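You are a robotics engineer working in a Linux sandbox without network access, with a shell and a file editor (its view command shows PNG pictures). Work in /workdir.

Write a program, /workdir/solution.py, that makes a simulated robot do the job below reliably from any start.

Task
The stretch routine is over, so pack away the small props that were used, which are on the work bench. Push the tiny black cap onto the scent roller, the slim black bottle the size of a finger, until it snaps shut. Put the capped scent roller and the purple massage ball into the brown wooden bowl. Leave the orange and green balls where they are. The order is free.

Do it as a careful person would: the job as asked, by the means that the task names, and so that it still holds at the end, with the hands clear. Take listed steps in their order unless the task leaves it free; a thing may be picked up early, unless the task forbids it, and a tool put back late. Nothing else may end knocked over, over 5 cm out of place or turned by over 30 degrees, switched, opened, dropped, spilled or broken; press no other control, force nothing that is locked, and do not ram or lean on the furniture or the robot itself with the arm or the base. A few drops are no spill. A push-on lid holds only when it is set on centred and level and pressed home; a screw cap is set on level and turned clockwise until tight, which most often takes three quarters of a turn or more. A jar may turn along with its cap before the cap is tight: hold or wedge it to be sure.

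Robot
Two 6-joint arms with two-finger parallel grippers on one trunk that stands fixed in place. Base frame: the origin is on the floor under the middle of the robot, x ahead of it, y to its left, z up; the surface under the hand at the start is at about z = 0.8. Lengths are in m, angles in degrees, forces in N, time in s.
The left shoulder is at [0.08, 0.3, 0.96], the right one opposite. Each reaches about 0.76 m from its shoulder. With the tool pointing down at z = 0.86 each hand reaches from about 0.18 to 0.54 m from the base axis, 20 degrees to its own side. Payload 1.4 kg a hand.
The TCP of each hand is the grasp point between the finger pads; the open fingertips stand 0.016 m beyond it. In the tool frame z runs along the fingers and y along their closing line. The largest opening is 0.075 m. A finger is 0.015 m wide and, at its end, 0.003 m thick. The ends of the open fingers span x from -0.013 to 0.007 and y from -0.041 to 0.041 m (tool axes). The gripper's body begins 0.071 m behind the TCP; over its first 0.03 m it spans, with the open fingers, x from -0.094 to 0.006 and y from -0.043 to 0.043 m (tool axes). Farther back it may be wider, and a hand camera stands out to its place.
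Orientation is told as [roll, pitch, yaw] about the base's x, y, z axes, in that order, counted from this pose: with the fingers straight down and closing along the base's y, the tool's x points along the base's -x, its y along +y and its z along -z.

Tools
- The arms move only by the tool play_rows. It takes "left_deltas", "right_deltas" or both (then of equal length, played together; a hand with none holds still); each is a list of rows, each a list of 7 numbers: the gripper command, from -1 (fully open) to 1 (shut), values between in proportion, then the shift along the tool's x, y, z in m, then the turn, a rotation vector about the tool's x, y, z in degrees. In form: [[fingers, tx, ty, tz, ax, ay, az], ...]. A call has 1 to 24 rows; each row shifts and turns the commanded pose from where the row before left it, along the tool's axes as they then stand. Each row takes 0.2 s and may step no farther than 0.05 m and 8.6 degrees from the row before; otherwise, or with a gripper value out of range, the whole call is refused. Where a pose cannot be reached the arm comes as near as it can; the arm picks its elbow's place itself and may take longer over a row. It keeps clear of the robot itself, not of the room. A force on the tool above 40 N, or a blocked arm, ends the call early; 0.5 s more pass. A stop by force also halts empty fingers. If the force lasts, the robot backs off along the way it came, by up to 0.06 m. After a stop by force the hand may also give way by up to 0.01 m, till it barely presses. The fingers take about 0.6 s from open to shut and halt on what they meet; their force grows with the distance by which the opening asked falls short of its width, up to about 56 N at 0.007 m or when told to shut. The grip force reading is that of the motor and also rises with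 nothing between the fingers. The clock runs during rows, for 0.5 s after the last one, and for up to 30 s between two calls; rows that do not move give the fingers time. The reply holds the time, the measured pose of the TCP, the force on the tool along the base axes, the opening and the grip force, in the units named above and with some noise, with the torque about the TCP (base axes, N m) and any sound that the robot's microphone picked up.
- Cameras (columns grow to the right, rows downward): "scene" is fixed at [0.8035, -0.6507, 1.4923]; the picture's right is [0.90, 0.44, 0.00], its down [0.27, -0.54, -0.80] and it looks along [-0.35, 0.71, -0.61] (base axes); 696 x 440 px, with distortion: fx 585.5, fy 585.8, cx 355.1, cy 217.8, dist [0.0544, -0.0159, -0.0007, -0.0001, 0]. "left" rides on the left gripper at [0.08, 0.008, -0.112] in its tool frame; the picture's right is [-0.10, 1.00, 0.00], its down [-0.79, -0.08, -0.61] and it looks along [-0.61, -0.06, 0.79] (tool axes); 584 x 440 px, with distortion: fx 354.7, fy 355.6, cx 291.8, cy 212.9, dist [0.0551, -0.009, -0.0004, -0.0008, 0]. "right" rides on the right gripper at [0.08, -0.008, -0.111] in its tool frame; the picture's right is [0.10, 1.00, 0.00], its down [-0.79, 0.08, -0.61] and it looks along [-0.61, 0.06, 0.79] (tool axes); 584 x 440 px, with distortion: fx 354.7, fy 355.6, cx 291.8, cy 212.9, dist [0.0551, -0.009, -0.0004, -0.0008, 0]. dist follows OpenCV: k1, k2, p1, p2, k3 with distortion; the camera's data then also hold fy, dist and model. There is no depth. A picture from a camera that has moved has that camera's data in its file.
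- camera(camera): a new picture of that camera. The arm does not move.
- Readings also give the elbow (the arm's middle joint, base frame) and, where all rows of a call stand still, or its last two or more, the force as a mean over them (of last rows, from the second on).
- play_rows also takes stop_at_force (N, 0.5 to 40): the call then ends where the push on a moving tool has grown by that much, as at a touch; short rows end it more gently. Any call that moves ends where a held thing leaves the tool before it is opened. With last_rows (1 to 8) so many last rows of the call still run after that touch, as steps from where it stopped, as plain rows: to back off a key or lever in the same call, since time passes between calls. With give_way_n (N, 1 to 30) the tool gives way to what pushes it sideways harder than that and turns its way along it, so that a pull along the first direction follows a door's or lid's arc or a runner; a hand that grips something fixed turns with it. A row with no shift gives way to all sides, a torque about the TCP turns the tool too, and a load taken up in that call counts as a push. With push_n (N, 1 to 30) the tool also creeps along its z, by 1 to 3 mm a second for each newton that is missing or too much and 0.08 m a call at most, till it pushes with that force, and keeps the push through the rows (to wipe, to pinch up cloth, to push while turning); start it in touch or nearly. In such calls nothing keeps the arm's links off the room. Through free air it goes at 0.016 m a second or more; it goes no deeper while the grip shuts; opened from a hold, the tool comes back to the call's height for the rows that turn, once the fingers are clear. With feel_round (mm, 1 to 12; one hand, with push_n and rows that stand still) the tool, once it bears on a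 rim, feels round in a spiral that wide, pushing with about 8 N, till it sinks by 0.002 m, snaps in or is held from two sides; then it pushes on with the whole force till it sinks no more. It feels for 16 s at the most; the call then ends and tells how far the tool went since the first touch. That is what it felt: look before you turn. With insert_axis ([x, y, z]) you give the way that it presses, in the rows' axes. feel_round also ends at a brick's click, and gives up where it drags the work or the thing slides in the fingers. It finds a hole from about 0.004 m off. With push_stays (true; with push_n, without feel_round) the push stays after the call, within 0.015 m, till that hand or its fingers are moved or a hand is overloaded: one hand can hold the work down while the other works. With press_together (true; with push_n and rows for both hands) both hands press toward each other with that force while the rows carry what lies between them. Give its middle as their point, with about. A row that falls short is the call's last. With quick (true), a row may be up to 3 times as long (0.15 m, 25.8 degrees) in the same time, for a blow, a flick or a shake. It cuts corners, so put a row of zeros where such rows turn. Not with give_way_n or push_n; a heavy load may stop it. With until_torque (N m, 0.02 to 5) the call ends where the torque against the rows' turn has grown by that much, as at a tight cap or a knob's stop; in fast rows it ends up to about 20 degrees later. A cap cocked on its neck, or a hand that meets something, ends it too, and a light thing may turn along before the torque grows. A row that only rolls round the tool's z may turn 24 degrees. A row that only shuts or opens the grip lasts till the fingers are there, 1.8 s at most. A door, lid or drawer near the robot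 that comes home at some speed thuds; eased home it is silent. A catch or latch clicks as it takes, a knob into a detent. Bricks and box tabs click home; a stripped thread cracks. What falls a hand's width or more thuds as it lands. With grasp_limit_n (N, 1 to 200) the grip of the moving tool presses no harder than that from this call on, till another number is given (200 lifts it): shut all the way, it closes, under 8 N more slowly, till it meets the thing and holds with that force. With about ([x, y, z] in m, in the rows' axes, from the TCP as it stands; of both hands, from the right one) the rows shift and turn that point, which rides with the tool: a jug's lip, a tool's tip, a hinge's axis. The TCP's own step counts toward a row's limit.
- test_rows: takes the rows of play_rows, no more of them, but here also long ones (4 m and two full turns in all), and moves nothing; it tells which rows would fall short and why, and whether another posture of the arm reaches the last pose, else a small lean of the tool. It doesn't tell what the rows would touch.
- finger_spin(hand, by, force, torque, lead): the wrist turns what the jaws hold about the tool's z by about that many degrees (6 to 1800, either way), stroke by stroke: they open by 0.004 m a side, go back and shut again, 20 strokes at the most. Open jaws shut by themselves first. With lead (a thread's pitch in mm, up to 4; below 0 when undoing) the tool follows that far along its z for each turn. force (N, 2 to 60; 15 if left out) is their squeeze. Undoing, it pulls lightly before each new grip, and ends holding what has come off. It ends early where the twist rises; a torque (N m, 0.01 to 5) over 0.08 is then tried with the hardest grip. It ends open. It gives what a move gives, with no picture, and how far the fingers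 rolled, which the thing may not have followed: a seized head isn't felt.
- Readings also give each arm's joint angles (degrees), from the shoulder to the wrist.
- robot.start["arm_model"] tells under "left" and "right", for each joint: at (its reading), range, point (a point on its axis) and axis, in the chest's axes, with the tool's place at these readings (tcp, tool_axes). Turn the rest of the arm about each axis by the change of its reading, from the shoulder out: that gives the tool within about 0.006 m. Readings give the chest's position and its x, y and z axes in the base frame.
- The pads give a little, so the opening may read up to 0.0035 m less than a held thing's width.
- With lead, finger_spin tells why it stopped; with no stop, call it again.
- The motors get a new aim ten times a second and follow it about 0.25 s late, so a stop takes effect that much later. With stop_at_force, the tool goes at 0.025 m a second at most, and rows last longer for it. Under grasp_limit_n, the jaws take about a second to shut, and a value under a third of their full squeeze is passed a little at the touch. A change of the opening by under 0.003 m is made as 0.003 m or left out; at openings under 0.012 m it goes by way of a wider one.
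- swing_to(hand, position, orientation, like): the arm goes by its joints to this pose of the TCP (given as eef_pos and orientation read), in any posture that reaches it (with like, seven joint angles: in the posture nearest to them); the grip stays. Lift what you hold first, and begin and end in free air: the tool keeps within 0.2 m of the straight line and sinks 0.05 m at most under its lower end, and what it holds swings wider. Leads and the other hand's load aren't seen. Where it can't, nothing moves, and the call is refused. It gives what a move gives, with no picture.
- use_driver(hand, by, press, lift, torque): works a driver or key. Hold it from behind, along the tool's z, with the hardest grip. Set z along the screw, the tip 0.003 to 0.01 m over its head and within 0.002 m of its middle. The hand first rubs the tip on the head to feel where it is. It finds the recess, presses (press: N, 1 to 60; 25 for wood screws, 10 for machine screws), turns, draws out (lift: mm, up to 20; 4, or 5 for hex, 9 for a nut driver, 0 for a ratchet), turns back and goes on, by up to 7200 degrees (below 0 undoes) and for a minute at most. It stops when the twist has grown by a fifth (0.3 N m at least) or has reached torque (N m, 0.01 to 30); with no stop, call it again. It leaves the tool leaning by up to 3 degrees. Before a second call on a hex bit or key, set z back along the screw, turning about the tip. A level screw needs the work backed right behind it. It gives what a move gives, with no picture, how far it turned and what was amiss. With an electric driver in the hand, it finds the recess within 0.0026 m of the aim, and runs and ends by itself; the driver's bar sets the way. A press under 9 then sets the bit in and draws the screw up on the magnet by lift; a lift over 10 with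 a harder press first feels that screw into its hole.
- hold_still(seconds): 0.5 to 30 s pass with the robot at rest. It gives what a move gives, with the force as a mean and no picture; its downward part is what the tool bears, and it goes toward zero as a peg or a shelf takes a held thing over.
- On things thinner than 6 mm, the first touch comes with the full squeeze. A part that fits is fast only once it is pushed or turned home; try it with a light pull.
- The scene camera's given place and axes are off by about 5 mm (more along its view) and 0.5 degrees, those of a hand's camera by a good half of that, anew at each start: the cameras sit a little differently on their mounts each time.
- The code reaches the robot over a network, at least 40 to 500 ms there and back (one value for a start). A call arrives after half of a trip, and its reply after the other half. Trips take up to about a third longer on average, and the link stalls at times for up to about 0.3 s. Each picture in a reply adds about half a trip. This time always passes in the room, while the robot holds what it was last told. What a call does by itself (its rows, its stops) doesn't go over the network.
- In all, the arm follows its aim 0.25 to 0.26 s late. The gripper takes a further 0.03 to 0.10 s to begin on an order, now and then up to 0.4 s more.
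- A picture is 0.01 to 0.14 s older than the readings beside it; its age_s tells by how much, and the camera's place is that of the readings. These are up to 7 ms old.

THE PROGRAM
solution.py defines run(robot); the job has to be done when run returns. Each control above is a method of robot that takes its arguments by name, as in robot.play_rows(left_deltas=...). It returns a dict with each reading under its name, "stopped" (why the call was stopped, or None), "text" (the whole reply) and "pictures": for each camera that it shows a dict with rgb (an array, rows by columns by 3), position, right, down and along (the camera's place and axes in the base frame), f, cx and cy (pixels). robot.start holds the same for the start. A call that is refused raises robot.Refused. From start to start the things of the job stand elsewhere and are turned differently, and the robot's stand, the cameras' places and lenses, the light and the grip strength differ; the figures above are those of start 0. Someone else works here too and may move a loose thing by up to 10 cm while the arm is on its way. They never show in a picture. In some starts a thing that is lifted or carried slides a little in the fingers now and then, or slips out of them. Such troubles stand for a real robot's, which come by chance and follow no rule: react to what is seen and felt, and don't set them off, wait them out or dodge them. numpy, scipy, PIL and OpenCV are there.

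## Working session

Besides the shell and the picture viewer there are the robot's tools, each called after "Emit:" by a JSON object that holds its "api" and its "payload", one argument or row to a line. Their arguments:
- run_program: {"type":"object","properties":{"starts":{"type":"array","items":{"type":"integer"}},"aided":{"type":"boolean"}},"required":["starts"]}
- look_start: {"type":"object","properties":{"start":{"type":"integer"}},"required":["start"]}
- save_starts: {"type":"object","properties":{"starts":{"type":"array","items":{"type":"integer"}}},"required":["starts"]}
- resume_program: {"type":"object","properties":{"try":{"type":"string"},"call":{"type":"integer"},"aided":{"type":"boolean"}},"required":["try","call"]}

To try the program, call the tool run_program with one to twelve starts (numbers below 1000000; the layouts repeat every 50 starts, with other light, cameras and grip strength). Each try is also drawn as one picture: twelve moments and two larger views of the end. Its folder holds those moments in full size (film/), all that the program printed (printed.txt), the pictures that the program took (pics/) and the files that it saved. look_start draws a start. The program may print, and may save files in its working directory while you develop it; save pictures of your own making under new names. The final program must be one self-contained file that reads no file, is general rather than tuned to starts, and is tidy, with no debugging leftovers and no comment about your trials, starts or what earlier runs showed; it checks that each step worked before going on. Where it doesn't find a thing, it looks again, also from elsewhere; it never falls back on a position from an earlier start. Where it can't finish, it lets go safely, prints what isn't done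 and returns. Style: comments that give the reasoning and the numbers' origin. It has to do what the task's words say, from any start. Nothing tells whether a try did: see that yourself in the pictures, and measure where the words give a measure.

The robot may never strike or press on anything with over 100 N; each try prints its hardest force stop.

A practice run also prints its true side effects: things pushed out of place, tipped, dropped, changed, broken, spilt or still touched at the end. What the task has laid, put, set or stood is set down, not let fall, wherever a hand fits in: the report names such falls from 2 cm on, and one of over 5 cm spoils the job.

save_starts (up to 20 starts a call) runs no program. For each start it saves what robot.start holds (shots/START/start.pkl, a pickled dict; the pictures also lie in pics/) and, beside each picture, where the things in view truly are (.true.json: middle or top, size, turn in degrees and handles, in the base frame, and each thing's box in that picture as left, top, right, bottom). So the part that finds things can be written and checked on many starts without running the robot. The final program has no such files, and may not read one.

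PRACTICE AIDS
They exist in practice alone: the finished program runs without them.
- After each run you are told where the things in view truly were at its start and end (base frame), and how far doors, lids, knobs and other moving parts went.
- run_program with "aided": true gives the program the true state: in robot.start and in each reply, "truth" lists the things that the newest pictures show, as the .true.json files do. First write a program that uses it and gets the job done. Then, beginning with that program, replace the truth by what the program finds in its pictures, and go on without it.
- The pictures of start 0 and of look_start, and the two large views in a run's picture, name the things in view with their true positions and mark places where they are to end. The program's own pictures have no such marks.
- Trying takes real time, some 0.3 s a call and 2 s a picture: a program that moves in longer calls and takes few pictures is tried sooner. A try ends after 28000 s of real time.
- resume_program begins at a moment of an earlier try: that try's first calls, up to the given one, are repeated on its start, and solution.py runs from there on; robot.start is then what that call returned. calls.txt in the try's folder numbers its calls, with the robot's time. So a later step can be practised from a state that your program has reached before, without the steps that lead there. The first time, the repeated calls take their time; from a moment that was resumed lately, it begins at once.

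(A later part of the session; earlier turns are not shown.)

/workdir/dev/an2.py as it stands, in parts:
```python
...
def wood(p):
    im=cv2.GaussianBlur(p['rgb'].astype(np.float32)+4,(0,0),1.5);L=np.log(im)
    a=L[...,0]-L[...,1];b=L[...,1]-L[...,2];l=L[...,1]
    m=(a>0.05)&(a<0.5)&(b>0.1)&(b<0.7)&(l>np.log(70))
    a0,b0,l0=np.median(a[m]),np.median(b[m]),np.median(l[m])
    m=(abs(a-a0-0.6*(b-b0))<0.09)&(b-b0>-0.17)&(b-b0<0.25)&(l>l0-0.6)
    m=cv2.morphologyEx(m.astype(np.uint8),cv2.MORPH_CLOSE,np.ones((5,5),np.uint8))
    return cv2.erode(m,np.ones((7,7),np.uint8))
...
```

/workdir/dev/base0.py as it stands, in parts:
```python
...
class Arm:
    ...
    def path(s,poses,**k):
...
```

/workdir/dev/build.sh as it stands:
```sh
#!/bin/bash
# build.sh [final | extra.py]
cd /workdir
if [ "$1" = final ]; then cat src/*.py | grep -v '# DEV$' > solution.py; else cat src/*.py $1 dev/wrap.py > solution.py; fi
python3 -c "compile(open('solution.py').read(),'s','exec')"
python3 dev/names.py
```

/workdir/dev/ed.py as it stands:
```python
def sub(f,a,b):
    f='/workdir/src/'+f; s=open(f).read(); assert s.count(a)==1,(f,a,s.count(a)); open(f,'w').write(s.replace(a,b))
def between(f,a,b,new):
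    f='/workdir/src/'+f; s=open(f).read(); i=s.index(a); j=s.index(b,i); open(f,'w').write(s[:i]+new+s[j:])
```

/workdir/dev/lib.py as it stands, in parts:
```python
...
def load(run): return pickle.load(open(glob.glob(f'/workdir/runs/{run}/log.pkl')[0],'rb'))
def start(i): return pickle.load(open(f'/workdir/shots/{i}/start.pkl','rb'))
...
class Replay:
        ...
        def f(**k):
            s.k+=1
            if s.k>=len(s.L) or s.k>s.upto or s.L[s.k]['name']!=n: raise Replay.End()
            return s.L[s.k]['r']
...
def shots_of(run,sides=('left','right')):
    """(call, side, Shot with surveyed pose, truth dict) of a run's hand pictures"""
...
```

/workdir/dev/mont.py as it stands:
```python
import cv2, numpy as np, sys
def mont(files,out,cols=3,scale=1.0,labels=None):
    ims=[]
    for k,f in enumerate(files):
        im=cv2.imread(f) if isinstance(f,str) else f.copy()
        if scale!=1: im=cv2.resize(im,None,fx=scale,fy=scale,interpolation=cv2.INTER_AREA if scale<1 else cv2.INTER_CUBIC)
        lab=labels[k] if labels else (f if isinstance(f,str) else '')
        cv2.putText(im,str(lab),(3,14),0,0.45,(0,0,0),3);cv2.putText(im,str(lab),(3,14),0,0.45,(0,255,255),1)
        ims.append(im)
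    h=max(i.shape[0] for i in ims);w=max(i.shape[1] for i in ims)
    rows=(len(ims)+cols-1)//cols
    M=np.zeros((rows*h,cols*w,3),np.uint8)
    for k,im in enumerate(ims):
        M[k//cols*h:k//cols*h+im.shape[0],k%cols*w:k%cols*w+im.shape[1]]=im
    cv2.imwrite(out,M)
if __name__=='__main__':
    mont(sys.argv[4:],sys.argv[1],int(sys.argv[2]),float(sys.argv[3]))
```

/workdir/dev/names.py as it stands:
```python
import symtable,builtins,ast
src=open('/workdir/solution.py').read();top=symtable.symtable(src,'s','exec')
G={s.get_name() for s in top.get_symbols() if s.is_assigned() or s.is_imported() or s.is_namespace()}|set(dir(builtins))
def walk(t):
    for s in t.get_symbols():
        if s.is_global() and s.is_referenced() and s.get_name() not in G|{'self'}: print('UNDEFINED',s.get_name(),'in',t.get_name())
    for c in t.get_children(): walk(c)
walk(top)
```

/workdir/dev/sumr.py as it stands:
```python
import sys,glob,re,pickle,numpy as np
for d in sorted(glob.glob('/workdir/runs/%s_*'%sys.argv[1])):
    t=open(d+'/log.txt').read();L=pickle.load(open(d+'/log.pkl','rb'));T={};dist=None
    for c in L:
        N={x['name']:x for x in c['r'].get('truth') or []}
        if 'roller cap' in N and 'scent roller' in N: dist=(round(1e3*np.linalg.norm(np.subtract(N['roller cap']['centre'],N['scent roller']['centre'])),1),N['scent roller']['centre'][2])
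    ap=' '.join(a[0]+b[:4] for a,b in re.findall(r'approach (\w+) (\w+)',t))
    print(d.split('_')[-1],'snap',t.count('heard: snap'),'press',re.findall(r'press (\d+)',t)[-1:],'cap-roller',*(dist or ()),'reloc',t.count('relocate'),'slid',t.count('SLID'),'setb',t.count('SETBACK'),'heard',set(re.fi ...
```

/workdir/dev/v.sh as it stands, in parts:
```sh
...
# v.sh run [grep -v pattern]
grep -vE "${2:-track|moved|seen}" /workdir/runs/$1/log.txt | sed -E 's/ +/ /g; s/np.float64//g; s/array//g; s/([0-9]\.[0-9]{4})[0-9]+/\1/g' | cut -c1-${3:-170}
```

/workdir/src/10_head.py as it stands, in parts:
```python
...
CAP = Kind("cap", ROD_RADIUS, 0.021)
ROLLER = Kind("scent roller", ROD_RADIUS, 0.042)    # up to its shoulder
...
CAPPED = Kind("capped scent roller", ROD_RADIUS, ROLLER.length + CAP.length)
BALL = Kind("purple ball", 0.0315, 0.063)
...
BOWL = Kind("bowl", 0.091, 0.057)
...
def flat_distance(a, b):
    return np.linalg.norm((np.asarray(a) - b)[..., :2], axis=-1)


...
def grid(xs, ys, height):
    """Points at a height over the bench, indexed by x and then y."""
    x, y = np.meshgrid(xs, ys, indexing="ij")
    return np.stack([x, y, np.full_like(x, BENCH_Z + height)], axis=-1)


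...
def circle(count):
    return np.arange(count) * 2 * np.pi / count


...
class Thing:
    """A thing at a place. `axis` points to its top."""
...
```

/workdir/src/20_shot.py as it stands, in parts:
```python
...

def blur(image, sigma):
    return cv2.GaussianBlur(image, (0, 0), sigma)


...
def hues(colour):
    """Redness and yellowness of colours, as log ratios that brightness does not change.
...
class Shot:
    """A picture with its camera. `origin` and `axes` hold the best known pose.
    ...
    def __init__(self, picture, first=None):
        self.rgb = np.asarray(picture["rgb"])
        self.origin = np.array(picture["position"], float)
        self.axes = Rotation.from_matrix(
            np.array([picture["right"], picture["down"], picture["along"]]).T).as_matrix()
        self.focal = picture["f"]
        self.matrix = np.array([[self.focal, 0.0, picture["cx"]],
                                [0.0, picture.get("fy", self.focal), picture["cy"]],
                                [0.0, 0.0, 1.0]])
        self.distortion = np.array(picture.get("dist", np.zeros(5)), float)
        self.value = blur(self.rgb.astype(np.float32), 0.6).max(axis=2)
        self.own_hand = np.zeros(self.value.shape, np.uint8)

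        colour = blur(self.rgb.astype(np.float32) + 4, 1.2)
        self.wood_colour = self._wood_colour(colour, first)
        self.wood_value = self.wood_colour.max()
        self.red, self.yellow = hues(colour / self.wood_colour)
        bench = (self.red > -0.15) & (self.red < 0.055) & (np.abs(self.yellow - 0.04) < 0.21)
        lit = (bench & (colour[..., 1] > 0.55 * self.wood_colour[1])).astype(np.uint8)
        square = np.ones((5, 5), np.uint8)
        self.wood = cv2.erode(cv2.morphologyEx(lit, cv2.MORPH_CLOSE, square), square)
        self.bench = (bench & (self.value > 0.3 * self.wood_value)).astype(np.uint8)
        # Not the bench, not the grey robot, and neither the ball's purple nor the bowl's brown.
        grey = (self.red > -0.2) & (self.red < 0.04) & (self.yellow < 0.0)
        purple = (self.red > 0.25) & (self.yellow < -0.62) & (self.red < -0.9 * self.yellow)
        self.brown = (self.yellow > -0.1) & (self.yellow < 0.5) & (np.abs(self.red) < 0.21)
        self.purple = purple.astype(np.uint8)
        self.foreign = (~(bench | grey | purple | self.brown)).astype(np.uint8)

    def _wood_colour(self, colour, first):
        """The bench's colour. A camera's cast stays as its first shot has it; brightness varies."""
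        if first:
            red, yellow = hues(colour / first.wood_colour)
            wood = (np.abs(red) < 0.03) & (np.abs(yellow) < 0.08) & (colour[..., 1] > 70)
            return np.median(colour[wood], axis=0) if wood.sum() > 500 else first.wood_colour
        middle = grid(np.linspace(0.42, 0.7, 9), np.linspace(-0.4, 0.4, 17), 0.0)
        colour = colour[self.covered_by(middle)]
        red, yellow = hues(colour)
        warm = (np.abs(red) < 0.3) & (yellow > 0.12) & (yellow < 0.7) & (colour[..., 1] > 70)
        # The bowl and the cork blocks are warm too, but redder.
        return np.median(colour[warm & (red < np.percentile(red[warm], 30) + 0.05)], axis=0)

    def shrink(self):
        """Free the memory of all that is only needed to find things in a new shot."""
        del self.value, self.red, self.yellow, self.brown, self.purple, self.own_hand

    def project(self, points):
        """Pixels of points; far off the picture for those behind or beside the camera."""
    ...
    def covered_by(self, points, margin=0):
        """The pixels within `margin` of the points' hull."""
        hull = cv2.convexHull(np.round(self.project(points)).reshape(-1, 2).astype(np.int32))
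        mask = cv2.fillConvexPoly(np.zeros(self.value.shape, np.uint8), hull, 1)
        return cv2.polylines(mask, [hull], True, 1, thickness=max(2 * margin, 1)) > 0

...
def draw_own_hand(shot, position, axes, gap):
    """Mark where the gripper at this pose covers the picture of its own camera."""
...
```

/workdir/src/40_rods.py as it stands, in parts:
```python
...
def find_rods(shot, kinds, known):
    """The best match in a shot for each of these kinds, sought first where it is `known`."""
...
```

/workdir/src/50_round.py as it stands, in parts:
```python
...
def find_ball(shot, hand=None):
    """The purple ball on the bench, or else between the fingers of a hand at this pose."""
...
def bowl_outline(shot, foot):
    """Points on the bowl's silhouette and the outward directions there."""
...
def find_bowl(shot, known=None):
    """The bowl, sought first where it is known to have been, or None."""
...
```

```bash
cd /workdir && python3 dev/sumr.py 031 | cut -c1-220; grep -n "seen\|SETBACK\|locate\|approach" runs/031_start73/log.txt | sed -n '/locate left bowl/,$p' | sed -E 's/^[0-9]+://; s/ +/ /g; s/np.float64//g; s/array//g; s/([0-9]\.[0-9]{2})[0-9]+/\1/g; s/(purple|capped)\[[^;]*;/\1/g' | cut -c1-90 | awk 'NR<16 || /bowl|SETB/' | head -60
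```

```text
start24 snap 1 press ['20'] cap-roller 29.1 0.813 reloc 1 slid 0 setb 0 heard set() falls [24, 24, 21] | rscen rcap rscen rscen lcapp lbowl lbowl lpurp lbowl
start51 snap 1 press ['16'] cap-roller 28.0 0.813 reloc 1 slid 0 setb 0 heard set() falls [5, 4] | rscen rcap rscen lcapp lbowl lpurp lbowl
start56 snap 1 press ['20'] cap-roller 28.6 0.813 reloc 0 slid 0 setb 0 heard set() falls [6, 2] | rcap rscen rscen rscen lcapp lbowl lpurp lbowl
start58 snap 1 press ['20'] cap-roller 29.3 0.813 reloc 1 slid 0 setb 0 heard set() falls [5, 5] | rscen rcap rscen rscen lcapp lbowl lpurp lbowl
start67 snap 1 press ['20'] cap-roller 29.0 0.813 reloc 1 slid 1 setb 0 heard set() falls [11, 11, 5] | rscen rcap rscen lcapp lbowl lbowl lpurp lbowl
start69 snap 1 press ['16'] cap-roller 28.5 0.813 reloc 1 slid 0 setb 0 heard set() falls [3, 3, 6, 7] | rscen rcap rscen lcapp lbowl lbowl lpurp lbowl lbowl
start73 snap 1 press ['20'] cap-roller 29.2 0.813 reloc 1 slid 0 setb 2 heard set() falls [8, 8, 7] | rscen rcap rscen rcapp rbowl rpurp rbowl rbowl
start83 snap 1 press ['20'] cap-roller 29.2 0.813 reloc 1 slid 0 setb 0 heard set() falls [5, 5] | rscen rcap rscen lcapp lbowl lpurp lpurp lbowl
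[71 125s] locate left bowl
[74 133s] seen purple
[75 133s] seen bowl[575. 119.] e[-11. -2.]; capped
[77 136s] seen
[78 136s] seen purple capped
[80 140s] seen purple capped
[81 140s] seen bowl[575. 119.] e[-11. -2.];
[83 144s] seen purple
[85 146s] seen purple capped
[87 149s] seen purple
[89 152s] seen purple
[91 155s] seen
[93 158s] seen capped
[95 161s] seen purple capped
[97 164s] seen
[121 204s] SETBACK the bowl is nowhere to be seen
[121 204s] locate right bowl
[127 216s] seen bowl[580. 120.] e[-6. -1.]; purple capped
[129 220s] seen bowl[579. 120.] e[-7. -1.]; purple
[139 243s] approach right bowl (([559.24, 117.18, 831.37]), (5.05))
[143 253s] seen bowl[582. 125.] e[-4. 4.];
[145 259s] seen bowl[581. 122.] e[-5. 1.];
[147 266s] locate right bowl
[150 271s] seen bowl[579. 120.] e[-7. -1.]; purple capped LYING[587. 142.] e[-2. 6.];
[150 271s] locate left bowl
[154 281s] seen bowl[575. 119.] e[-11. -2.];
[160 289s] seen bowl[575. 119.] e[-11. -2.]; capped LYING[578. 126.] e[-11. -10.];
[200 358s] SETBACK the bowl is nowhere to be seen
[200 358s] locate right bowl
[201 358s] seen bowl[576. 120.] e[-10. -1.]; capped LYING[578. 126.] e[-11. -10.];
[204 370s] seen bowl[579. 123.] e[-7. 2.]; purple
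[206 373s] seen bowl[580. 120.] e[-6. -1.]; purple
[208 377s] seen bowl[580. 121.] e[-6. 0.]; purple
[214 388s] approach right bowl (([578.85, 121.84, 837.58]), (4.83))
[217 396s] seen bowl[588. 129.] e[2. 8.];
[217 396s] locate right bowl
[219 401s] seen bowl[578. 122.] e[-8. 1.];
[219 401s] approach right bowl (([577.51, 121.33, 837.58]), (4.61))
[221 406s] seen bowl[590. 126.] e[4. 5.];
[223 413s] seen bowl[583. 121.] e[-3. 0.];
[225 420s] locate right bowl
[227 423s] seen bowl[579. 120.] e[-7. -1.]; purple
```

```bash
cd /workdir/dev && cat > t46.py <<'EOF'
exec(open('lib.py').read())
L=load('031_start73');f=Shot(L[0]['r']['pictures']['left']);print('first wood',f.wood_colour,hues(f.wood_colour))
ims=[f.rgb[...,::-1].copy()]
for k,side,s,T in shots_of('031_start73',('left',)):
    if k in (74,):
        b=Thing(BOWL,T['ball bowl']);m=s.covered_by(bowl_outline(s,b.foot)[0])&(s.own_hand==0)
        print(k,'wood',s.wood_colour,hues(s.wood_colour),'bowl red',np.percentile(s.red[m],[10,50,90]),'yellow',np.percentile(s.yellow[m],[10,50,90]),'bench red',np.percentile(s.red[s.wood>0],[10,50,90]))
        brown=np.where(s.brown,np.clip((s.red-.08)/.05,-1,1),-1)
        ims+=[s.rgb[...,::-1].copy(),cv2.cvtColor(((brown+1)*127).astype(np.uint8),cv2.COLOR_GRAY2BGR)]
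mont(ims,'/tmp/m.png',3,.7)
EOF
python3 t46.py
```

```text
first wood [258.13 254.71 199.39] (np.float32(-0.08461819), np.float32(0.24486446))
74 wood [258.22 257.53 207.15] (np.float32(-0.08444195), np.float32(0.21771383)) bowl red [0.26 0.29 0.32] yellow [0.11 0.24 0.3 ] bench red [-0.01  0.01  0.04]
```

View /tmp/m.png

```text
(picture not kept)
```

Emit:
{"api": "save_starts", "payload": {
  "starts": [200,201,202,203,204,205,206,207,208,209,210,211,212,213,214,215,216,217,218,219]
}}

```text
shots/200: start.pkl, pics/000_scene.true.json, pics/000_right.true.json, pics/000_left.true.json
shots/201: start.pkl, pics/000_scene.true.json, pics/000_right.true.json, pics/000_left.true.json
shots/202: start.pkl, pics/000_scene.true.json, pics/000_right.true.json, pics/000_left.true.json
shots/203: start.pkl, pics/000_scene.true.json, pics/000_right.true.json, pics/000_left.true.json
shots/204: start.pkl, pics/000_scene.true.json, pics/000_right.true.json, pics/000_left.true.json
shots/205: start.pkl, pics/000_scene.true.json, pics/000_right.true.json, pics/000_left.true.json
shots/206: start.pkl, pics/000_scene.true.json, pics/000_right.true.json, pics/000_left.true.json
shots/207: start.pkl, pics/000_scene.true.json, pics/000_right.true.json, pics/000_left.true.json
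shots/208: start.pkl, pics/000_scene.true.json, pics/000_right.true.json, pics/000_left.true.json
shots/209: start.pkl, pics/000_scene.true.json, pics/000_right.true.json, pics/000_left.true.json
shots/210: start.pkl, pics/000_scene.true.json, pics/000_right.true.json, pics/000_left.true.json
shots/211: start.pkl, pics/000_scene.true.json, pics/000_right.true.json, pics/000_left.true.json
shots/212: start.pkl, pics/000_scene.true.json, pics/000_right.true.json, pics/000_left.true.json
shots/213: start.pkl, pics/000_scene.true.json, pics/000_right.true.json, pics/000_left.true.json
shots/214: start.pkl, pics/000_scene.true.json, pics/000_right.true.json, pics/000_left.true.json
shots/215: start.pkl, pics/000_scene.true.json, pics/000_right.true.json, pics/000_left.true.json
shots/216: start.pkl, pics/000_scene.true.json, pics/000_right.true.json, pics/000_left.true.json
shots/217: start.pkl, pics/000_scene.true.json, pics/000_right.true.json, pics/000_left.true.json
shots/218: start.pkl, pics/000_scene.true.json, pics/000_right.true.json, pics/000_left.true.json
shots/219: start.pkl, pics/000_scene.true.json, pics/000_right.true.json, pics/000_left.true.json
```

Emit:
{"api": "save_starts", "payload": {
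  "starts": [220,221,222,223,224,225,226,227,228,229,230,231,232,233,234,235,236,237,238,239]
}}

```text
shots/220: start.pkl, pics/000_scene.true.json, pics/000_right.true.json, pics/000_left.true.json
shots/221: start.pkl, pics/000_scene.true.json, pics/000_right.true.json, pics/000_left.true.json
shots/222: start.pkl, pics/000_scene.true.json, pics/000_right.true.json, pics/000_left.true.json
shots/223: start.pkl, pics/000_scene.true.json, pics/000_right.true.json, pics/000_left.true.json
shots/224: start.pkl, pics/000_scene.true.json, pics/000_right.true.json, pics/000_left.true.json
shots/225: start.pkl, pics/000_scene.true.json, pics/000_right.true.json, pics/000_left.true.json
shots/226: start.pkl, pics/000_scene.true.json, pics/000_right.true.json, pics/000_left.true.json
shots/227: start.pkl, pics/000_scene.true.json, pics/000_right.true.json, pics/000_left.true.json
shots/228: start.pkl, pics/000_scene.true.json, pics/000_right.true.json, pics/000_left.true.json
shots/229: start.pkl, pics/000_scene.true.json, pics/000_right.true.json, pics/000_left.true.json
shots/230: start.pkl, pics/000_scene.true.json, pics/000_right.true.json, pics/000_left.true.json
shots/231: start.pkl, pics/000_scene.true.json, pics/000_right.true.json, pics/000_left.true.json
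shots/232: start.pkl, pics/000_scene.true.json, pics/000_right.true.json, pics/000_left.true.json
shots/233: start.pkl, pics/000_scene.true.json, pics/000_right.true.json, pics/000_left.true.json
shots/234: start.pkl, pics/000_scene.true.json, pics/000_right.true.json, pics/000_left.true.json
shots/235: start.pkl, pics/000_scene.true.json, pics/000_right.true.json, pics/000_left.true.json
shots/236: start.pkl, pics/000_scene.true.json, pics/000_right.true.json, pics/000_left.true.json
shots/237: start.pkl, pics/000_scene.true.json, pics/000_right.true.json, pics/000_left.true.json
shots/238: start.pkl, pics/000_scene.true.json, pics/000_right.true.json, pics/000_left.true.json
shots/239: start.pkl, pics/000_scene.true.json, pics/000_right.true.json, pics/000_left.true.json
```

```bash
cd /workdir; cat dev/t4.py
```

```text
import sys;sys.path.insert(0,'dev')
from lib import *
N={CAP:'roller cap',ROLLER:'scent roller',BALL:'massage ball',BOWL:'ball bowl'}
E={k:[] for k in N}
for i in range(40):
    class R: start=start(i)
    j=Job(R);T=truth(i)
    for k in N:
        E[k].append('?' if N[k] not in T else '%.0f'%(flat_distance(j.things[k].centre,T[N[k]])*1e3) if k in j.things else '-')
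for k in N: print(k.name,*E[k])
```

```bash
cd /workdir/dev && cat > t47.py <<'EOF'
exec(open('lib.py').read())
ids=sorted(int(os.path.basename(d)) for d in glob.glob('/workdir/shots/*') if os.path.exists(d+'/start.pkl'))
rows=[]
for i in ids:
    st=start(i)
    for c in ('scene','left','right'):
        try: s=Shot(st['pictures'][c]);rows.append((s.wood_colour,i,c,(s.rgb[...,0][s.wood>0]>=253).mean(),s.wood.mean()))
        except Exception as e: print(i,c,'ERR',e)
rows.sort(key=lambda r:r[0][1])
for r in rows[:5]+rows[-16:]: print(r[1],r[2],r[0].round(),np.round(hues(r[0]),2),'clipped %.2f wood %.2f'%r[3:])
print(len(rows),'clipped>.1',sum(r[3]>.1 for r in rows),'>.5',sum(r[3]>.5 for r in rows))
H=np.array([hues(r[0]) for r in rows]);print('hues',np.percentile(H,[0,2,50,98,100],axis=0).T)
mont([start(r[1])['pictures'][r[2]]['rgb'][:,:584,::-1].copy() for r in rows[:4]+rows[-8:]],'/tmp/m.png',4,.5)
EOF
python3 t47.py; cd ..; sed -i 's/for i in range(40):/for i in eval(sys.argv[1]):/' dev/t4.py; python3 dev/t4.py 'range(200,240)'
```

```text
221 right [133. 110.  82.] [0.08 0.28] clipped 0.00 wood 0.68
7 left [147. 120.  89.] [0.08 0.3 ] clipped 0.00 wood 0.59
201 left [150. 122.  90.] [0.09 0.31] clipped 0.00 wood 0.56
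221 left [149. 124.  96.] [0.08 0.26] clipped 0.00 wood 0.67
206 left [152. 124.  86.] [0.05 0.37] clipped 0.00 wood 0.64
20 right [228. 185. 138.] [0.09 0.29] clipped 0.14 wood 0.66
34 right [216. 185. 149.] [0.07 0.21] clipped 0.00 wood 0.62
0 right [222. 185. 143.] [0.08 0.25] clipped 0.18 wood 0.64
18 right [224. 185. 146.] [0.1  0.23] clipped 0.17 wood 0.67
219 right [217. 186. 149.] [0.07 0.22] clipped 0.00 wood 0.65
13 scene [225. 186. 134.] [0.06 0.33] clipped 0.05 wood 0.45
5 scene [222. 187. 149.] [0.08 0.23] clipped 0.02 wood 0.50
37 scene [234. 188. 146.] [0.11 0.26] clipped 0.09 wood 0.55
4 right [238. 189. 147.] [0.13 0.25] clipped 0.13 wood 0.61
207 left [229. 190. 144.] [0.08 0.28] clipped 0.53 wood 0.56
30 scene [244. 190. 144.] [0.14 0.28] clipped 0.20 wood 0.53
15 left [216. 191. 147.] [0.02 0.26] clipped 0.39 wood 0.60
208 left [232. 192. 149.] [0.09 0.25] clipped 0.48 wood 0.67
0 scene [228. 192. 157.] [0.09 0.2 ] clipped 0.04 wood 0.51
39 left [231. 196. 146.] [0.05 0.29] clipped 0.41 wood 0.65
204 right [230. 197. 151.] [0.05 0.27] clipped 0.01 wood 0.47
240 clipped>.1 15 >.5 1
hues [[-0.02  0.03  0.08  0.14  0.22]
 [ 0.17  0.2   0.28  0.37  0.4 ]]
cap 2 14 - 6 6 10 0 10 - 5 10 7 7 8 10 4 1 3 - 2 6 8 6 - 7 12 6 6 4 16 9 13 10 7 13 10 6 7 6 10
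scent roller 3 9 13 10 5 10 1 7 1 4 11 - 8 8 10 4 2 3 2 3 6 7 6 5 7 12 6 8 5 15 9 16 8 7 12 11 7 10 6 9
purple ball 7 9 15 12 6 10 5 4 5 3 10 10 2 9 13 3 4 6 4 6 10 9 7 7 11 15 10 10 7 20 12 16 16 13 16 3 8 4 9 11
bowl 5 11 14 11 9 12 1 8 5 10 11 8 9 12 5 10 4 3 2 4 9 9 4 3 13 12 4 11 2 4 11 10 9 14 14 9 6 7 4 9
```

View /tmp/m.png

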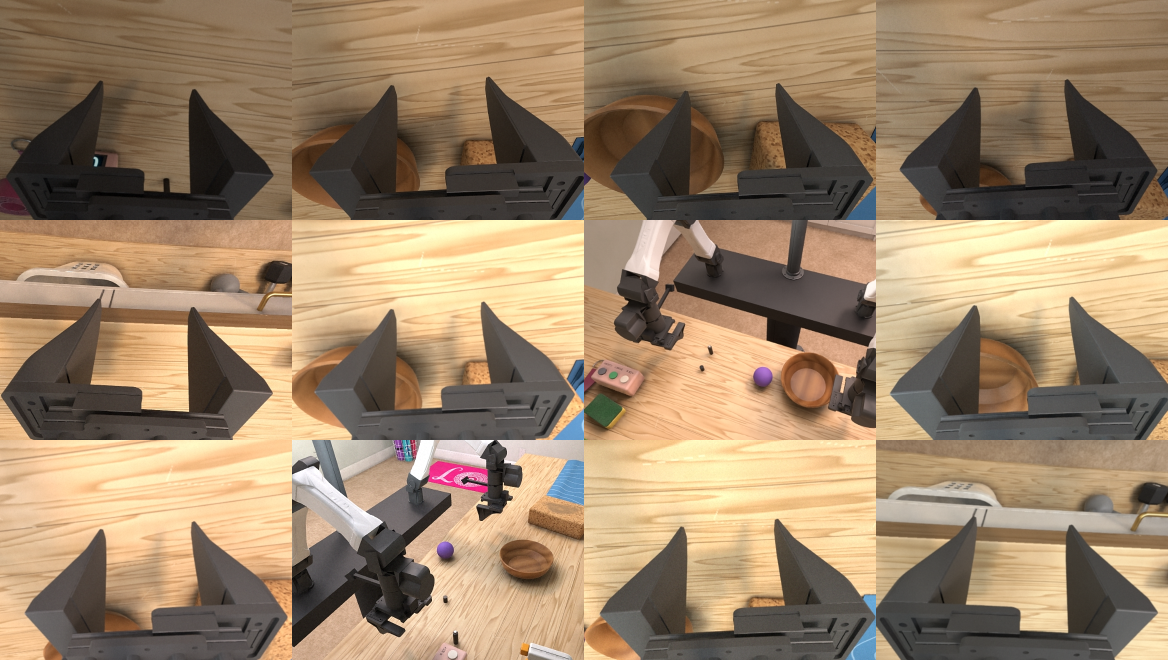

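```bash
cd /workdir && cp -r src /tmp/src_before && python3 - <<'EOF'
import sys; sys.path.insert(0,'dev')
from ed import *
sub('20_shot.py','''        self.wood_value = self.wood_colour.max()
        self.red, self.yellow = hues(colour / self.wood_colour)
        bench = (self.red > -0.15) & (self.red < 0.055) & (np.abs(self.yellow - 0.04) < 0.21)
        lit = (bench & (colour[..., 1] > 0.55 * self.wood_colour[1])).astype(np.uint8)
''','''        # Overexposure clips red, then green. It hides how red, yellow and bright the bench is.
        self.red, self.yellow = (np.where(colour[..., channel] > 250, np.maximum(hue, 0), hue)
                                 for channel, hue in enumerate(hues(colour / self.wood_colour)))
        blues = colour[(np.abs(self.red) < 0.03) & (np.abs(self.yellow) < 0.08), 2]
        gain = np.median(blues) / self.wood_colour[2] if len(blues) > 500 else 1.0
        self.wood_value = self.wood_colour[0] * max(gain, 1.0)
        bench = (self.red > -0.15) & (self.red < 0.055) & (np.abs(self.yellow - 0.04) < 0.21)
        lit = (bench & (colour[..., 1] > 0.55 * self.wood_colour[1])).astype(np.uint8)
''')
between('20_shot.py','    def _wood_colour(self','    def shrink','''    def _wood_colour(self, colour, first):
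        """The bench's colour where it is not overexposed. The cast stays as in the first shot."""
        usable = (cv2.dilate(self.value, np.ones((5, 5))) < 252) & (colour[..., 1] > 70)
        if first:
            red, yellow = hues(colour / first.wood_colour)
            wood = usable & (np.abs(red) < 0.03) & (np.abs(yellow) < 0.08)
            return np.median(colour[wood], axis=0) if wood.sum() > 500 else first.wood_colour
        middle = self.covered_by(grid(np.linspace(0.42, 0.7, 9), np.linspace(-0.4, 0.4, 17), 0.0))
        red, yellow = hues(colour)
        warm = middle & usable & (np.abs(red) < 0.3) & (yellow > 0.12) & (yellow < 0.7)
        # The bowl and the cork blocks are warm too, but redder.
        return np.median(colour[warm & (red < np.percentile(red[warm], 30) + 0.05)], axis=0)

''')
EOF
cat > dev/t48.py <<'EOF'
exec(open('/workdir/dev/lib.py').read())
ids=sorted(int(os.path.basename(d)) for d in glob.glob('/workdir/shots/*') if os.path.exists(d+'/start.pkl'))
def gain(p,g): return dict(p,rgb=np.clip(p['rgb']*g,0,255).astype(np.uint8))
R=[]
for i in ids:
    st=start(i)
    for c in ('scene','left','right'):
        p=st['pictures'][c];s=Shot(p);h=np.array(hues(s.wood_colour));row=[i,c,h]
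        for v in (110,270,310,350):
            try: t=Shot(gain(p,v/s.wood_value));row.append(np.r_[np.array(hues(t.wood_colour))-h,t.wood_value/v])
            except Exception as e: row.append(np.array([9,9,9]))
        R.append(row)
print('hues',np.percentile([r[2] for r in R],[0,2,50,98,100],axis=0).T.round(2).tolist(),[(r[0],r[1]) for r in R if r[2][0]>.16 or r[2][0]<.01])
for k,v in enumerate((110,270,310,350)):
    D=np.array([r[3+k] for r in R]);print(v,np.percentile(D,[0,5,50,95,100],axis=0).T.round(2).tolist(),'bad',[(r[0],r[1][0]) for r in R if abs(r[3+k][0])>.035][:14],(abs(D[:,0])>.035).sum())
f=Shot(load('031_start73')[0]['r']['pictures']['left']);print('73',f.wood_colour,hues(f.wood_colour),f.wood_value)
EOF
python3 dev/t48.py
```

```text
hues [[-0.02, 0.03, 0.08, 0.14, 0.22], [0.17, 0.2, 0.28, 0.37, 0.43]] [(5, 'left'), (6, 'scene'), (11, 'left'), (33, 'left'), (209, 'left')]
110 [[-0.03, -0.01, -0.0, 0.01, 0.04], [-0.06, -0.02, -0.01, -0.0, 0.01], [0.93, 0.98, 1.01, 1.04, 1.11]] bad [(29, 'l')] 1
270 [[-0.03, -0.01, 0.0, 0.02, 0.06], [-0.03, -0.01, 0.02, 0.04, 0.05], [0.84, 0.98, 1.02, 1.08, 1.25]] bad [(4, 'l'), (204, 'l')] 2
310 [[-0.02, -0.01, 0.01, 0.04, 0.11], [-0.24, -0.16, -0.0, 0.06, 0.19], [0.32, 0.41, 1.0, 1.18, 1.52]] bad [(0, 's'), (4, 's'), (4, 'l'), (4, 'r'), (6, 's'), (6, 'l'), (8, 'l'), (12, 'l'), (17, 's'), (31, 'r'), (35, 'l'), (36, 'l'), (200, 's'), (204, 'l')] 18
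350 [[-0.05, -0.02, 0.01, 0.1, 0.15], [-0.23, -0.17, -0.08, 0.14, 0.25], [0.34, 0.84, 0.91, 1.43, 1.68]] bad [(0, 's'), (1, 's'), (3, 's'), (4, 's'), (4, 'l'), (4, 'r'), (6, 's'), (8, 's'), (10, 's'), (11, 'l'), (12, 'l'), (14, 's'), (17, 's'), (24, 's')] 33
73 [129.67 111.55  91.6 ] (np.float32(0.07174949), np.float32(0.19704628)) 299.13922
```

```bash
cd /workdir && python3 - <<'EOF'
import sys; sys.path.insert(0,'dev')
from ed import *
between('20_shot.py','    def _wood_colour(self','    def shrink','''    def _wood_colour(self, colour, first):
        """The bench's colour where it is not overexposed. The cast stays as in the first shot."""
        unclipped, green = colour[..., 0] < CLIPPED, colour[..., 1]
        if first:
            red, yellow = hues(colour / first.wood_colour)
            wood = (unclipped & (green > 0.5 * first.wood_colour[1])
                    & (np.abs(red) < 0.03) & (np.abs(yellow) < 0.08))
            return np.median(colour[wood], axis=0) if wood.sum() > 500 else first.wood_colour
        middle = self.covered_by(grid(np.linspace(0.42, 0.7, 9), np.linspace(-0.4, 0.4, 17), 0.0))
        red, yellow = hues(colour)
        warm = middle & (np.abs(red) < 0.3) & (yellow > 0.12) & (yellow < 0.7)
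        # The fingers, the bowl and the cork blocks are warm too, but darker or redder.
        warm &= unclipped & (green > 0.66 * np.percentile(green[warm], 80))
        return np.median(colour[warm & (red < np.percentile(red[warm], 30) + 0.05)], axis=0)

''')
sub('20_shot.py','colour[..., channel] > 250','colour[..., channel] > CLIPPED')
sub('20_shot.py','def blur(image','CLIPPED = 250   # a smoothed colour channel above this has met the camera\'s limit\n\n\ndef blur(image')
EOF
python3 dev/t48.py
```

```text
hues [[-0.02, 0.03, 0.08, 0.14, 0.22], [0.17, 0.2, 0.27, 0.37, 0.4]] [(5, 'left'), (6, 'scene'), (11, 'left'), (33, 'left'), (209, 'left')]
110 [[-0.01, -0.0, -0.0, 0.0, 0.01], [-0.03, -0.01, -0.0, -0.0, 0.01], [0.94, 1.0, 1.01, 1.02, 1.11]] bad [] 0
270 [[-0.03, -0.02, -0.0, 0.01, 0.04], [-0.09, -0.0, 0.02, 0.03, 0.04], [0.87, 0.97, 1.01, 1.06, 1.21]] bad [(4, 'r')] 1
310 [[-0.03, -0.02, -0.0, 0.02, 0.03], [-0.03, -0.01, 0.01, 0.03, 0.05], [0.89, 0.96, 1.0, 1.09, 1.19]] bad [] 0
350 [[-0.16, -0.1, -0.01, 0.02, 0.04], [-0.11, -0.07, -0.01, 0.04, 0.07], [0.82, 0.86, 0.97, 1.08, 1.18]] bad [(2, 's'), (2, 'r'), (6, 's'), (6, 'r'), (8, 'r'), (9, 'l'), (10, 'r'), (11, 'l'), (12, 'l'), (12, 'r'), (13, 's'), (13, 'l'), (13, 'r'), (15, 'r')] 66
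73 [236.57 202.84 156.94] (np.float32(0.051225945), np.float32(0.25653172)) 316.47473
```

```bash
cd /workdir && python3 - <<'EOF'
import sys; sys.path.insert(0,'dev')
from ed import *
sub('20_shot.py','''        unclipped, green = colour[..., 0] < CLIPPED, colour[..., 1]
''','''        unclipped, green = cv2.dilate(colour[..., 0], np.ones((5, 5))) < CLIPPED, colour[..., 1]
''')
EOF
python3 dev/t48.py; python3 - <<'EOF'
import sys; sys.path.insert(0,'/workdir/dev')
exec(open('/workdir/dev/lib.py').read())
ims=[]
for i,c in [(5, 'left'), (6, 'scene'), (11, 'left'), (33, 'left'), (209, 'left')]:
    s=Shot(start(i)['pictures'][c]);print(i,c,s.wood_colour,np.round(hues(s.wood_colour),2),round(s.wood.mean(),2))
EOF
```

```text
hues [[-0.02, 0.03, 0.08, 0.14, 0.22], [0.17, 0.2, 0.27, 0.37, 0.43]] [(5, 'left'), (6, 'scene'), (11, 'left'), (33, 'left'), (209, 'left')]
110 [[-0.02, -0.0, -0.0, 0.0, 0.02], [-0.05, -0.01, -0.0, -0.0, 0.01], [0.94, 1.0, 1.01, 1.02, 1.07]] bad [] 0
270 [[-0.03, -0.02, 0.0, 0.02, 0.05], [-0.13, -0.01, 0.01, 0.04, 0.05], [0.84, 0.97, 1.01, 1.07, 1.2]] bad [(4, 'r')] 1
310 [[-0.02, -0.01, 0.01, 0.02, 0.04], [-0.07, -0.02, 0.01, 0.03, 0.04], [0.89, 0.95, 1.0, 1.08, 1.22]] bad [(225, 'l')] 1
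350 [[-0.07, -0.01, 0.01, 0.04, 0.14], [-0.07, -0.04, 0.0, 0.04, 0.09], [0.89, 0.94, 1.0, 1.12, 1.21]] bad [(4, 'l'), (4, 'r'), (11, 'l'), (24, 'l'), (26, 'l'), (30, 'l'), (35, 'l'), (38, 'r'), (204, 's'), (204, 'l'), (204, 'r'), (225, 'l'), (226, 'l'), (230, 's')] 15
73 [229.61 195.28 151.38] (np.float32(0.06009388), np.float32(0.25462866)) 317.8842
5 left [179.48 167.46 134.22] [-0.02  0.22] 0.67
6 scene [220.64 151.47  98.79] [0.21 0.43] 0.33
11 left [169.94 156.81 126.45] [-0.01  0.22] 0.48
33 left [153.5  139.2  111.04] [0.01 0.23] 0.65
209 left [191.92 131.33  87.92] [0.22 0.4 ] 0.69
```

```bash
cd /workdir/dev && cat > t49.py <<'EOF'
exec(open('/workdir/dev/lib.py').read())
import collections
def gain(p,g): return dict(p,rgb=np.clip(p['rgb']*g,0,255).astype(np.uint8))
V=(110,270,320);stat=collections.defaultdict(list);bad=[]
for run_ in sys.argv[1:]:
    L=load(run_);P=pickle.load(open(f'/workdir/runs/{run_}/poses.pkl','rb'));T={};capped=False
    F={}
    for side in ('left','right'):
        p=L[0]['r']['pictures'][side];w=Shot(p).wood_value;F[side]=[(g,Shot(gain(p,g))) for g in [1]+[v/w for v in V]]
    for k,c in enumerate(L):
        capped|='snap' in str(c['r'].get('heard'))
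        side=c['k'].get('camera')
        if side not in F or k not in P: continue
        res=[];known={}
        for g,f in F[side]:
            s=Shot(gain(c['r']['pictures'][side],g),f);s.origin,s.axes=P[k][:2];draw_own_hand(s,*P[k][2:])
            seen={BOWL:find_bowl(s,known.get(BOWL)),BALL:find_ball(s)}|find_rods(s,[CAPPED] if capped else [CAP,ROLLER],known)
            seen={q:t for q,t in seen.items() if t}
            if g==1: known=seen;s0=s
            else:
                v=V[len(res)-1]
                stat[v,'wood'].append(s.wood.sum()/max(s0.wood.sum(),1));stat[v,'foreign'].append((s.foreign&s0.wood).sum()/max(s0.wood.sum(),1))
                for q,t in known.items():
                    e=flat_distance(seen[q].centre,t.centre)*1e3 if q in seen else np.nan;stat[v,q.name].append(e)
                    if not e<8: bad.append((run_,k,v,q.name))
                stat[v,'extra'].append(len(set(seen)-set(known)))
            res.append(seen)
for key in sorted(stat):
    e=np.array(stat[key],float);print(key,len(e),'lost',np.isnan(e).sum(),np.nanpercentile(e,[5,50,95,100]).round(2))
pickle.dump(bad,open('/tmp/bad%s.pkl'%sys.argv[1],'wb'))
EOF
(OMP_NUM_THREADS=1 python3 t49.py 031_start51 031_start56 031_start58 031_start67 031_start69 030_start9 030_start11 031_start24 > /tmp/f1.txt 2>&1 & python3 - <<'EOF'
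exec(open('/workdir/dev/lib.py').read())
print([(k,b and ((b.centre-T['ball bowl'])[:2]*1e3).round().tolist()) for k,side,s,T in shots_of('031_start73',('left',)) if k<100 for b in [find_bowl(s)]])
EOF
wait); cat /tmp/f1.txt
```

```text
[(74, [-3.0, 0.0]), (77, [2.0, 4.0]), (80, [-5.0, 2.0]), (83, [-5.0, 0.0]), (85, [-1.0, -3.0]), (87, [-3.0, -1.0]), (89, [-0.0, -1.0]), (91, [-1.0, 1.0]), (93, [-2.0, 2.0]), (95, [-2.0, 0.0]), (97, [-1.0, 1.0]), (99, [-2.0, 1.0])]
(110, 'bowl') 89 lost 0 [ 0.01  0.09  2.89 16.87]
(110, 'cap') 53 lost 0 [0.   0.01 0.03 0.32]
(110, 'capped scent roller') 56 lost 0 [0.   0.01 0.12 0.41]
(110, 'extra') 343 lost 0 [0. 0. 0. 1.]
(110, 'foreign') 343 lost 0 [0. 0. 0. 0.]
(110, 'purple ball') 221 lost 0 [ 0.01  0.16  1.65 10.44]
(110, 'scent roller') 143 lost 0 [0.   0.01 0.31 1.68]
(110, 'wood') 343 lost 0 [1.   1.   1.02 1.52]
(270, 'bowl') 89 lost 0 [ 0.02  0.35  2.84 10.43]
(270, 'cap') 53 lost 0 [0.   0.01 0.06 0.33]
(270, 'capped scent roller') 56 lost 0 [0.   0.02 0.18 0.7 ]
(270, 'extra') 343 lost 0 [0. 0. 0. 2.]
(270, 'foreign') 343 lost 0 [0.   0.   0.   0.01]
(270, 'purple ball') 221 lost 0 [0.   0.14 1.74 6.27]
(270, 'scent roller') 143 lost 0 [0.   0.02 0.31 1.67]
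(270, 'wood') 343 lost 0 [ 0.99  1.01  1.3  15.44]
(320, 'bowl') 89 lost 4 [ 0.21  1.6   5.82 24.67]
(320, 'cap') 53 lost 0 [0.   0.05 0.19 0.36]
(320, 'capped scent roller') 56 lost 0 [0.   0.05 0.16 0.23]
(320, 'extra') 343 lost 0 [0.  0.  0.9 2. ]
(320, 'foreign') 343 lost 0 [0. 0. 0. 0.]
(320, 'purple ball') 221 lost 0 [0.01 0.35 1.59 7.27]
(320, 'scent roller') 143 lost 0 [0.01 0.05 0.32 1.67]
(320, 'wood') 343 lost 0 [ 1.01  1.03  1.67 27.64]
```

```bash
cd /workdir/dev && python3 - <<'EOF'
s=open('t49.py').read()
s=s.replace("V=(110,270,320)","ims=[];V=(320,)").replace("                stat[v,'extra']","""                for q in set(seen)-set(known):
                    n={BOWL:'ball bowl',BALL:'massage ball',CAP:'roller cap'}.get(q,'scent roller');e=flat_distance(seen[q].centre,T[n])*1e3
                    print(run_[-2:],k,q.name[:6],round(e),end='; ')
                    if e>30:
                        im=s.rgb[...,::-1].copy();cv2.circle(im,tuple(map(int,s.project(seen[q].centre))),20,(0,0,255),2);ims.append(im)
                if stat[v,'wood'][-1]>3 and len(ims)<3: im=s.rgb[...,::-1].copy();im[s.wood==0]//=2;ims.append(im)
                stat[v,'extra']""").replace("        side=c['k'].get('camera')\n","""        side=c['k'].get('camera')
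        for t in (c['r'].get('truth') or []):
            if 'centre' in t and (t['name']!='massage ball' or t['centre'][0]<.78): T[t['name']]=np.array(t['centre'])
""")
s=s[:s.index('for key in sorted')]+"mont(ims[:12],'/tmp/m.png',4,.5)\n"
open('t50.py','w').write(s)
EOF
python3 t50.py 031_start51 031_start56 031_start58 031_start67 031_start69 030_start9 030_start11 031_start24
```

```text
51 56 bowl 10; 51 64 bowl 10; 51 66 bowl 9; 56 66 capped 5; 58 22 bowl 6; 58 24 bowl 10; 58 26 bowl 16; 58 110 bowl 27; 67 69 bowl 6; 69 24 scent  8; 69 64 capped 9; t9 65 capped 8; t9 120 bowl 4; 11 43 purple 6; 11 43 capped 4; 11 45 purple 7; 24 22 bowl 11; 24 79 capped 5; 24 83 capped 9; 
```

View /tmp/m.png

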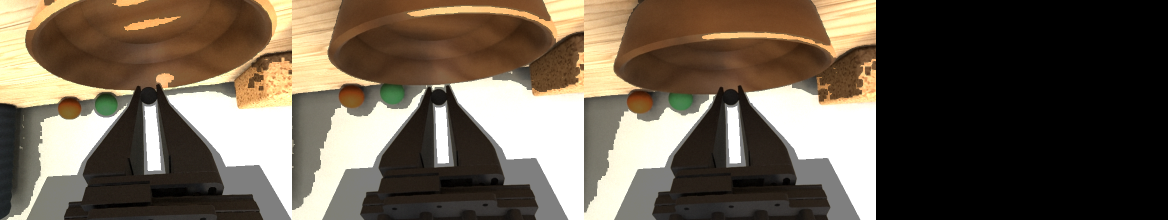

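```bash
cd /workdir && cat > dev/x_bright.py <<'EOF'

_si=Shot.__init__
def _si2(s,p,first=None):
    _si(s,dict(p,rgb=np.clip(np.asarray(p['rgb'])*1.55,0,255).astype(np.uint8)),first)
Shot.__init__=_si2
EOF
dev/build.sh dev/x_bright.py
```

```text
(no output)
```

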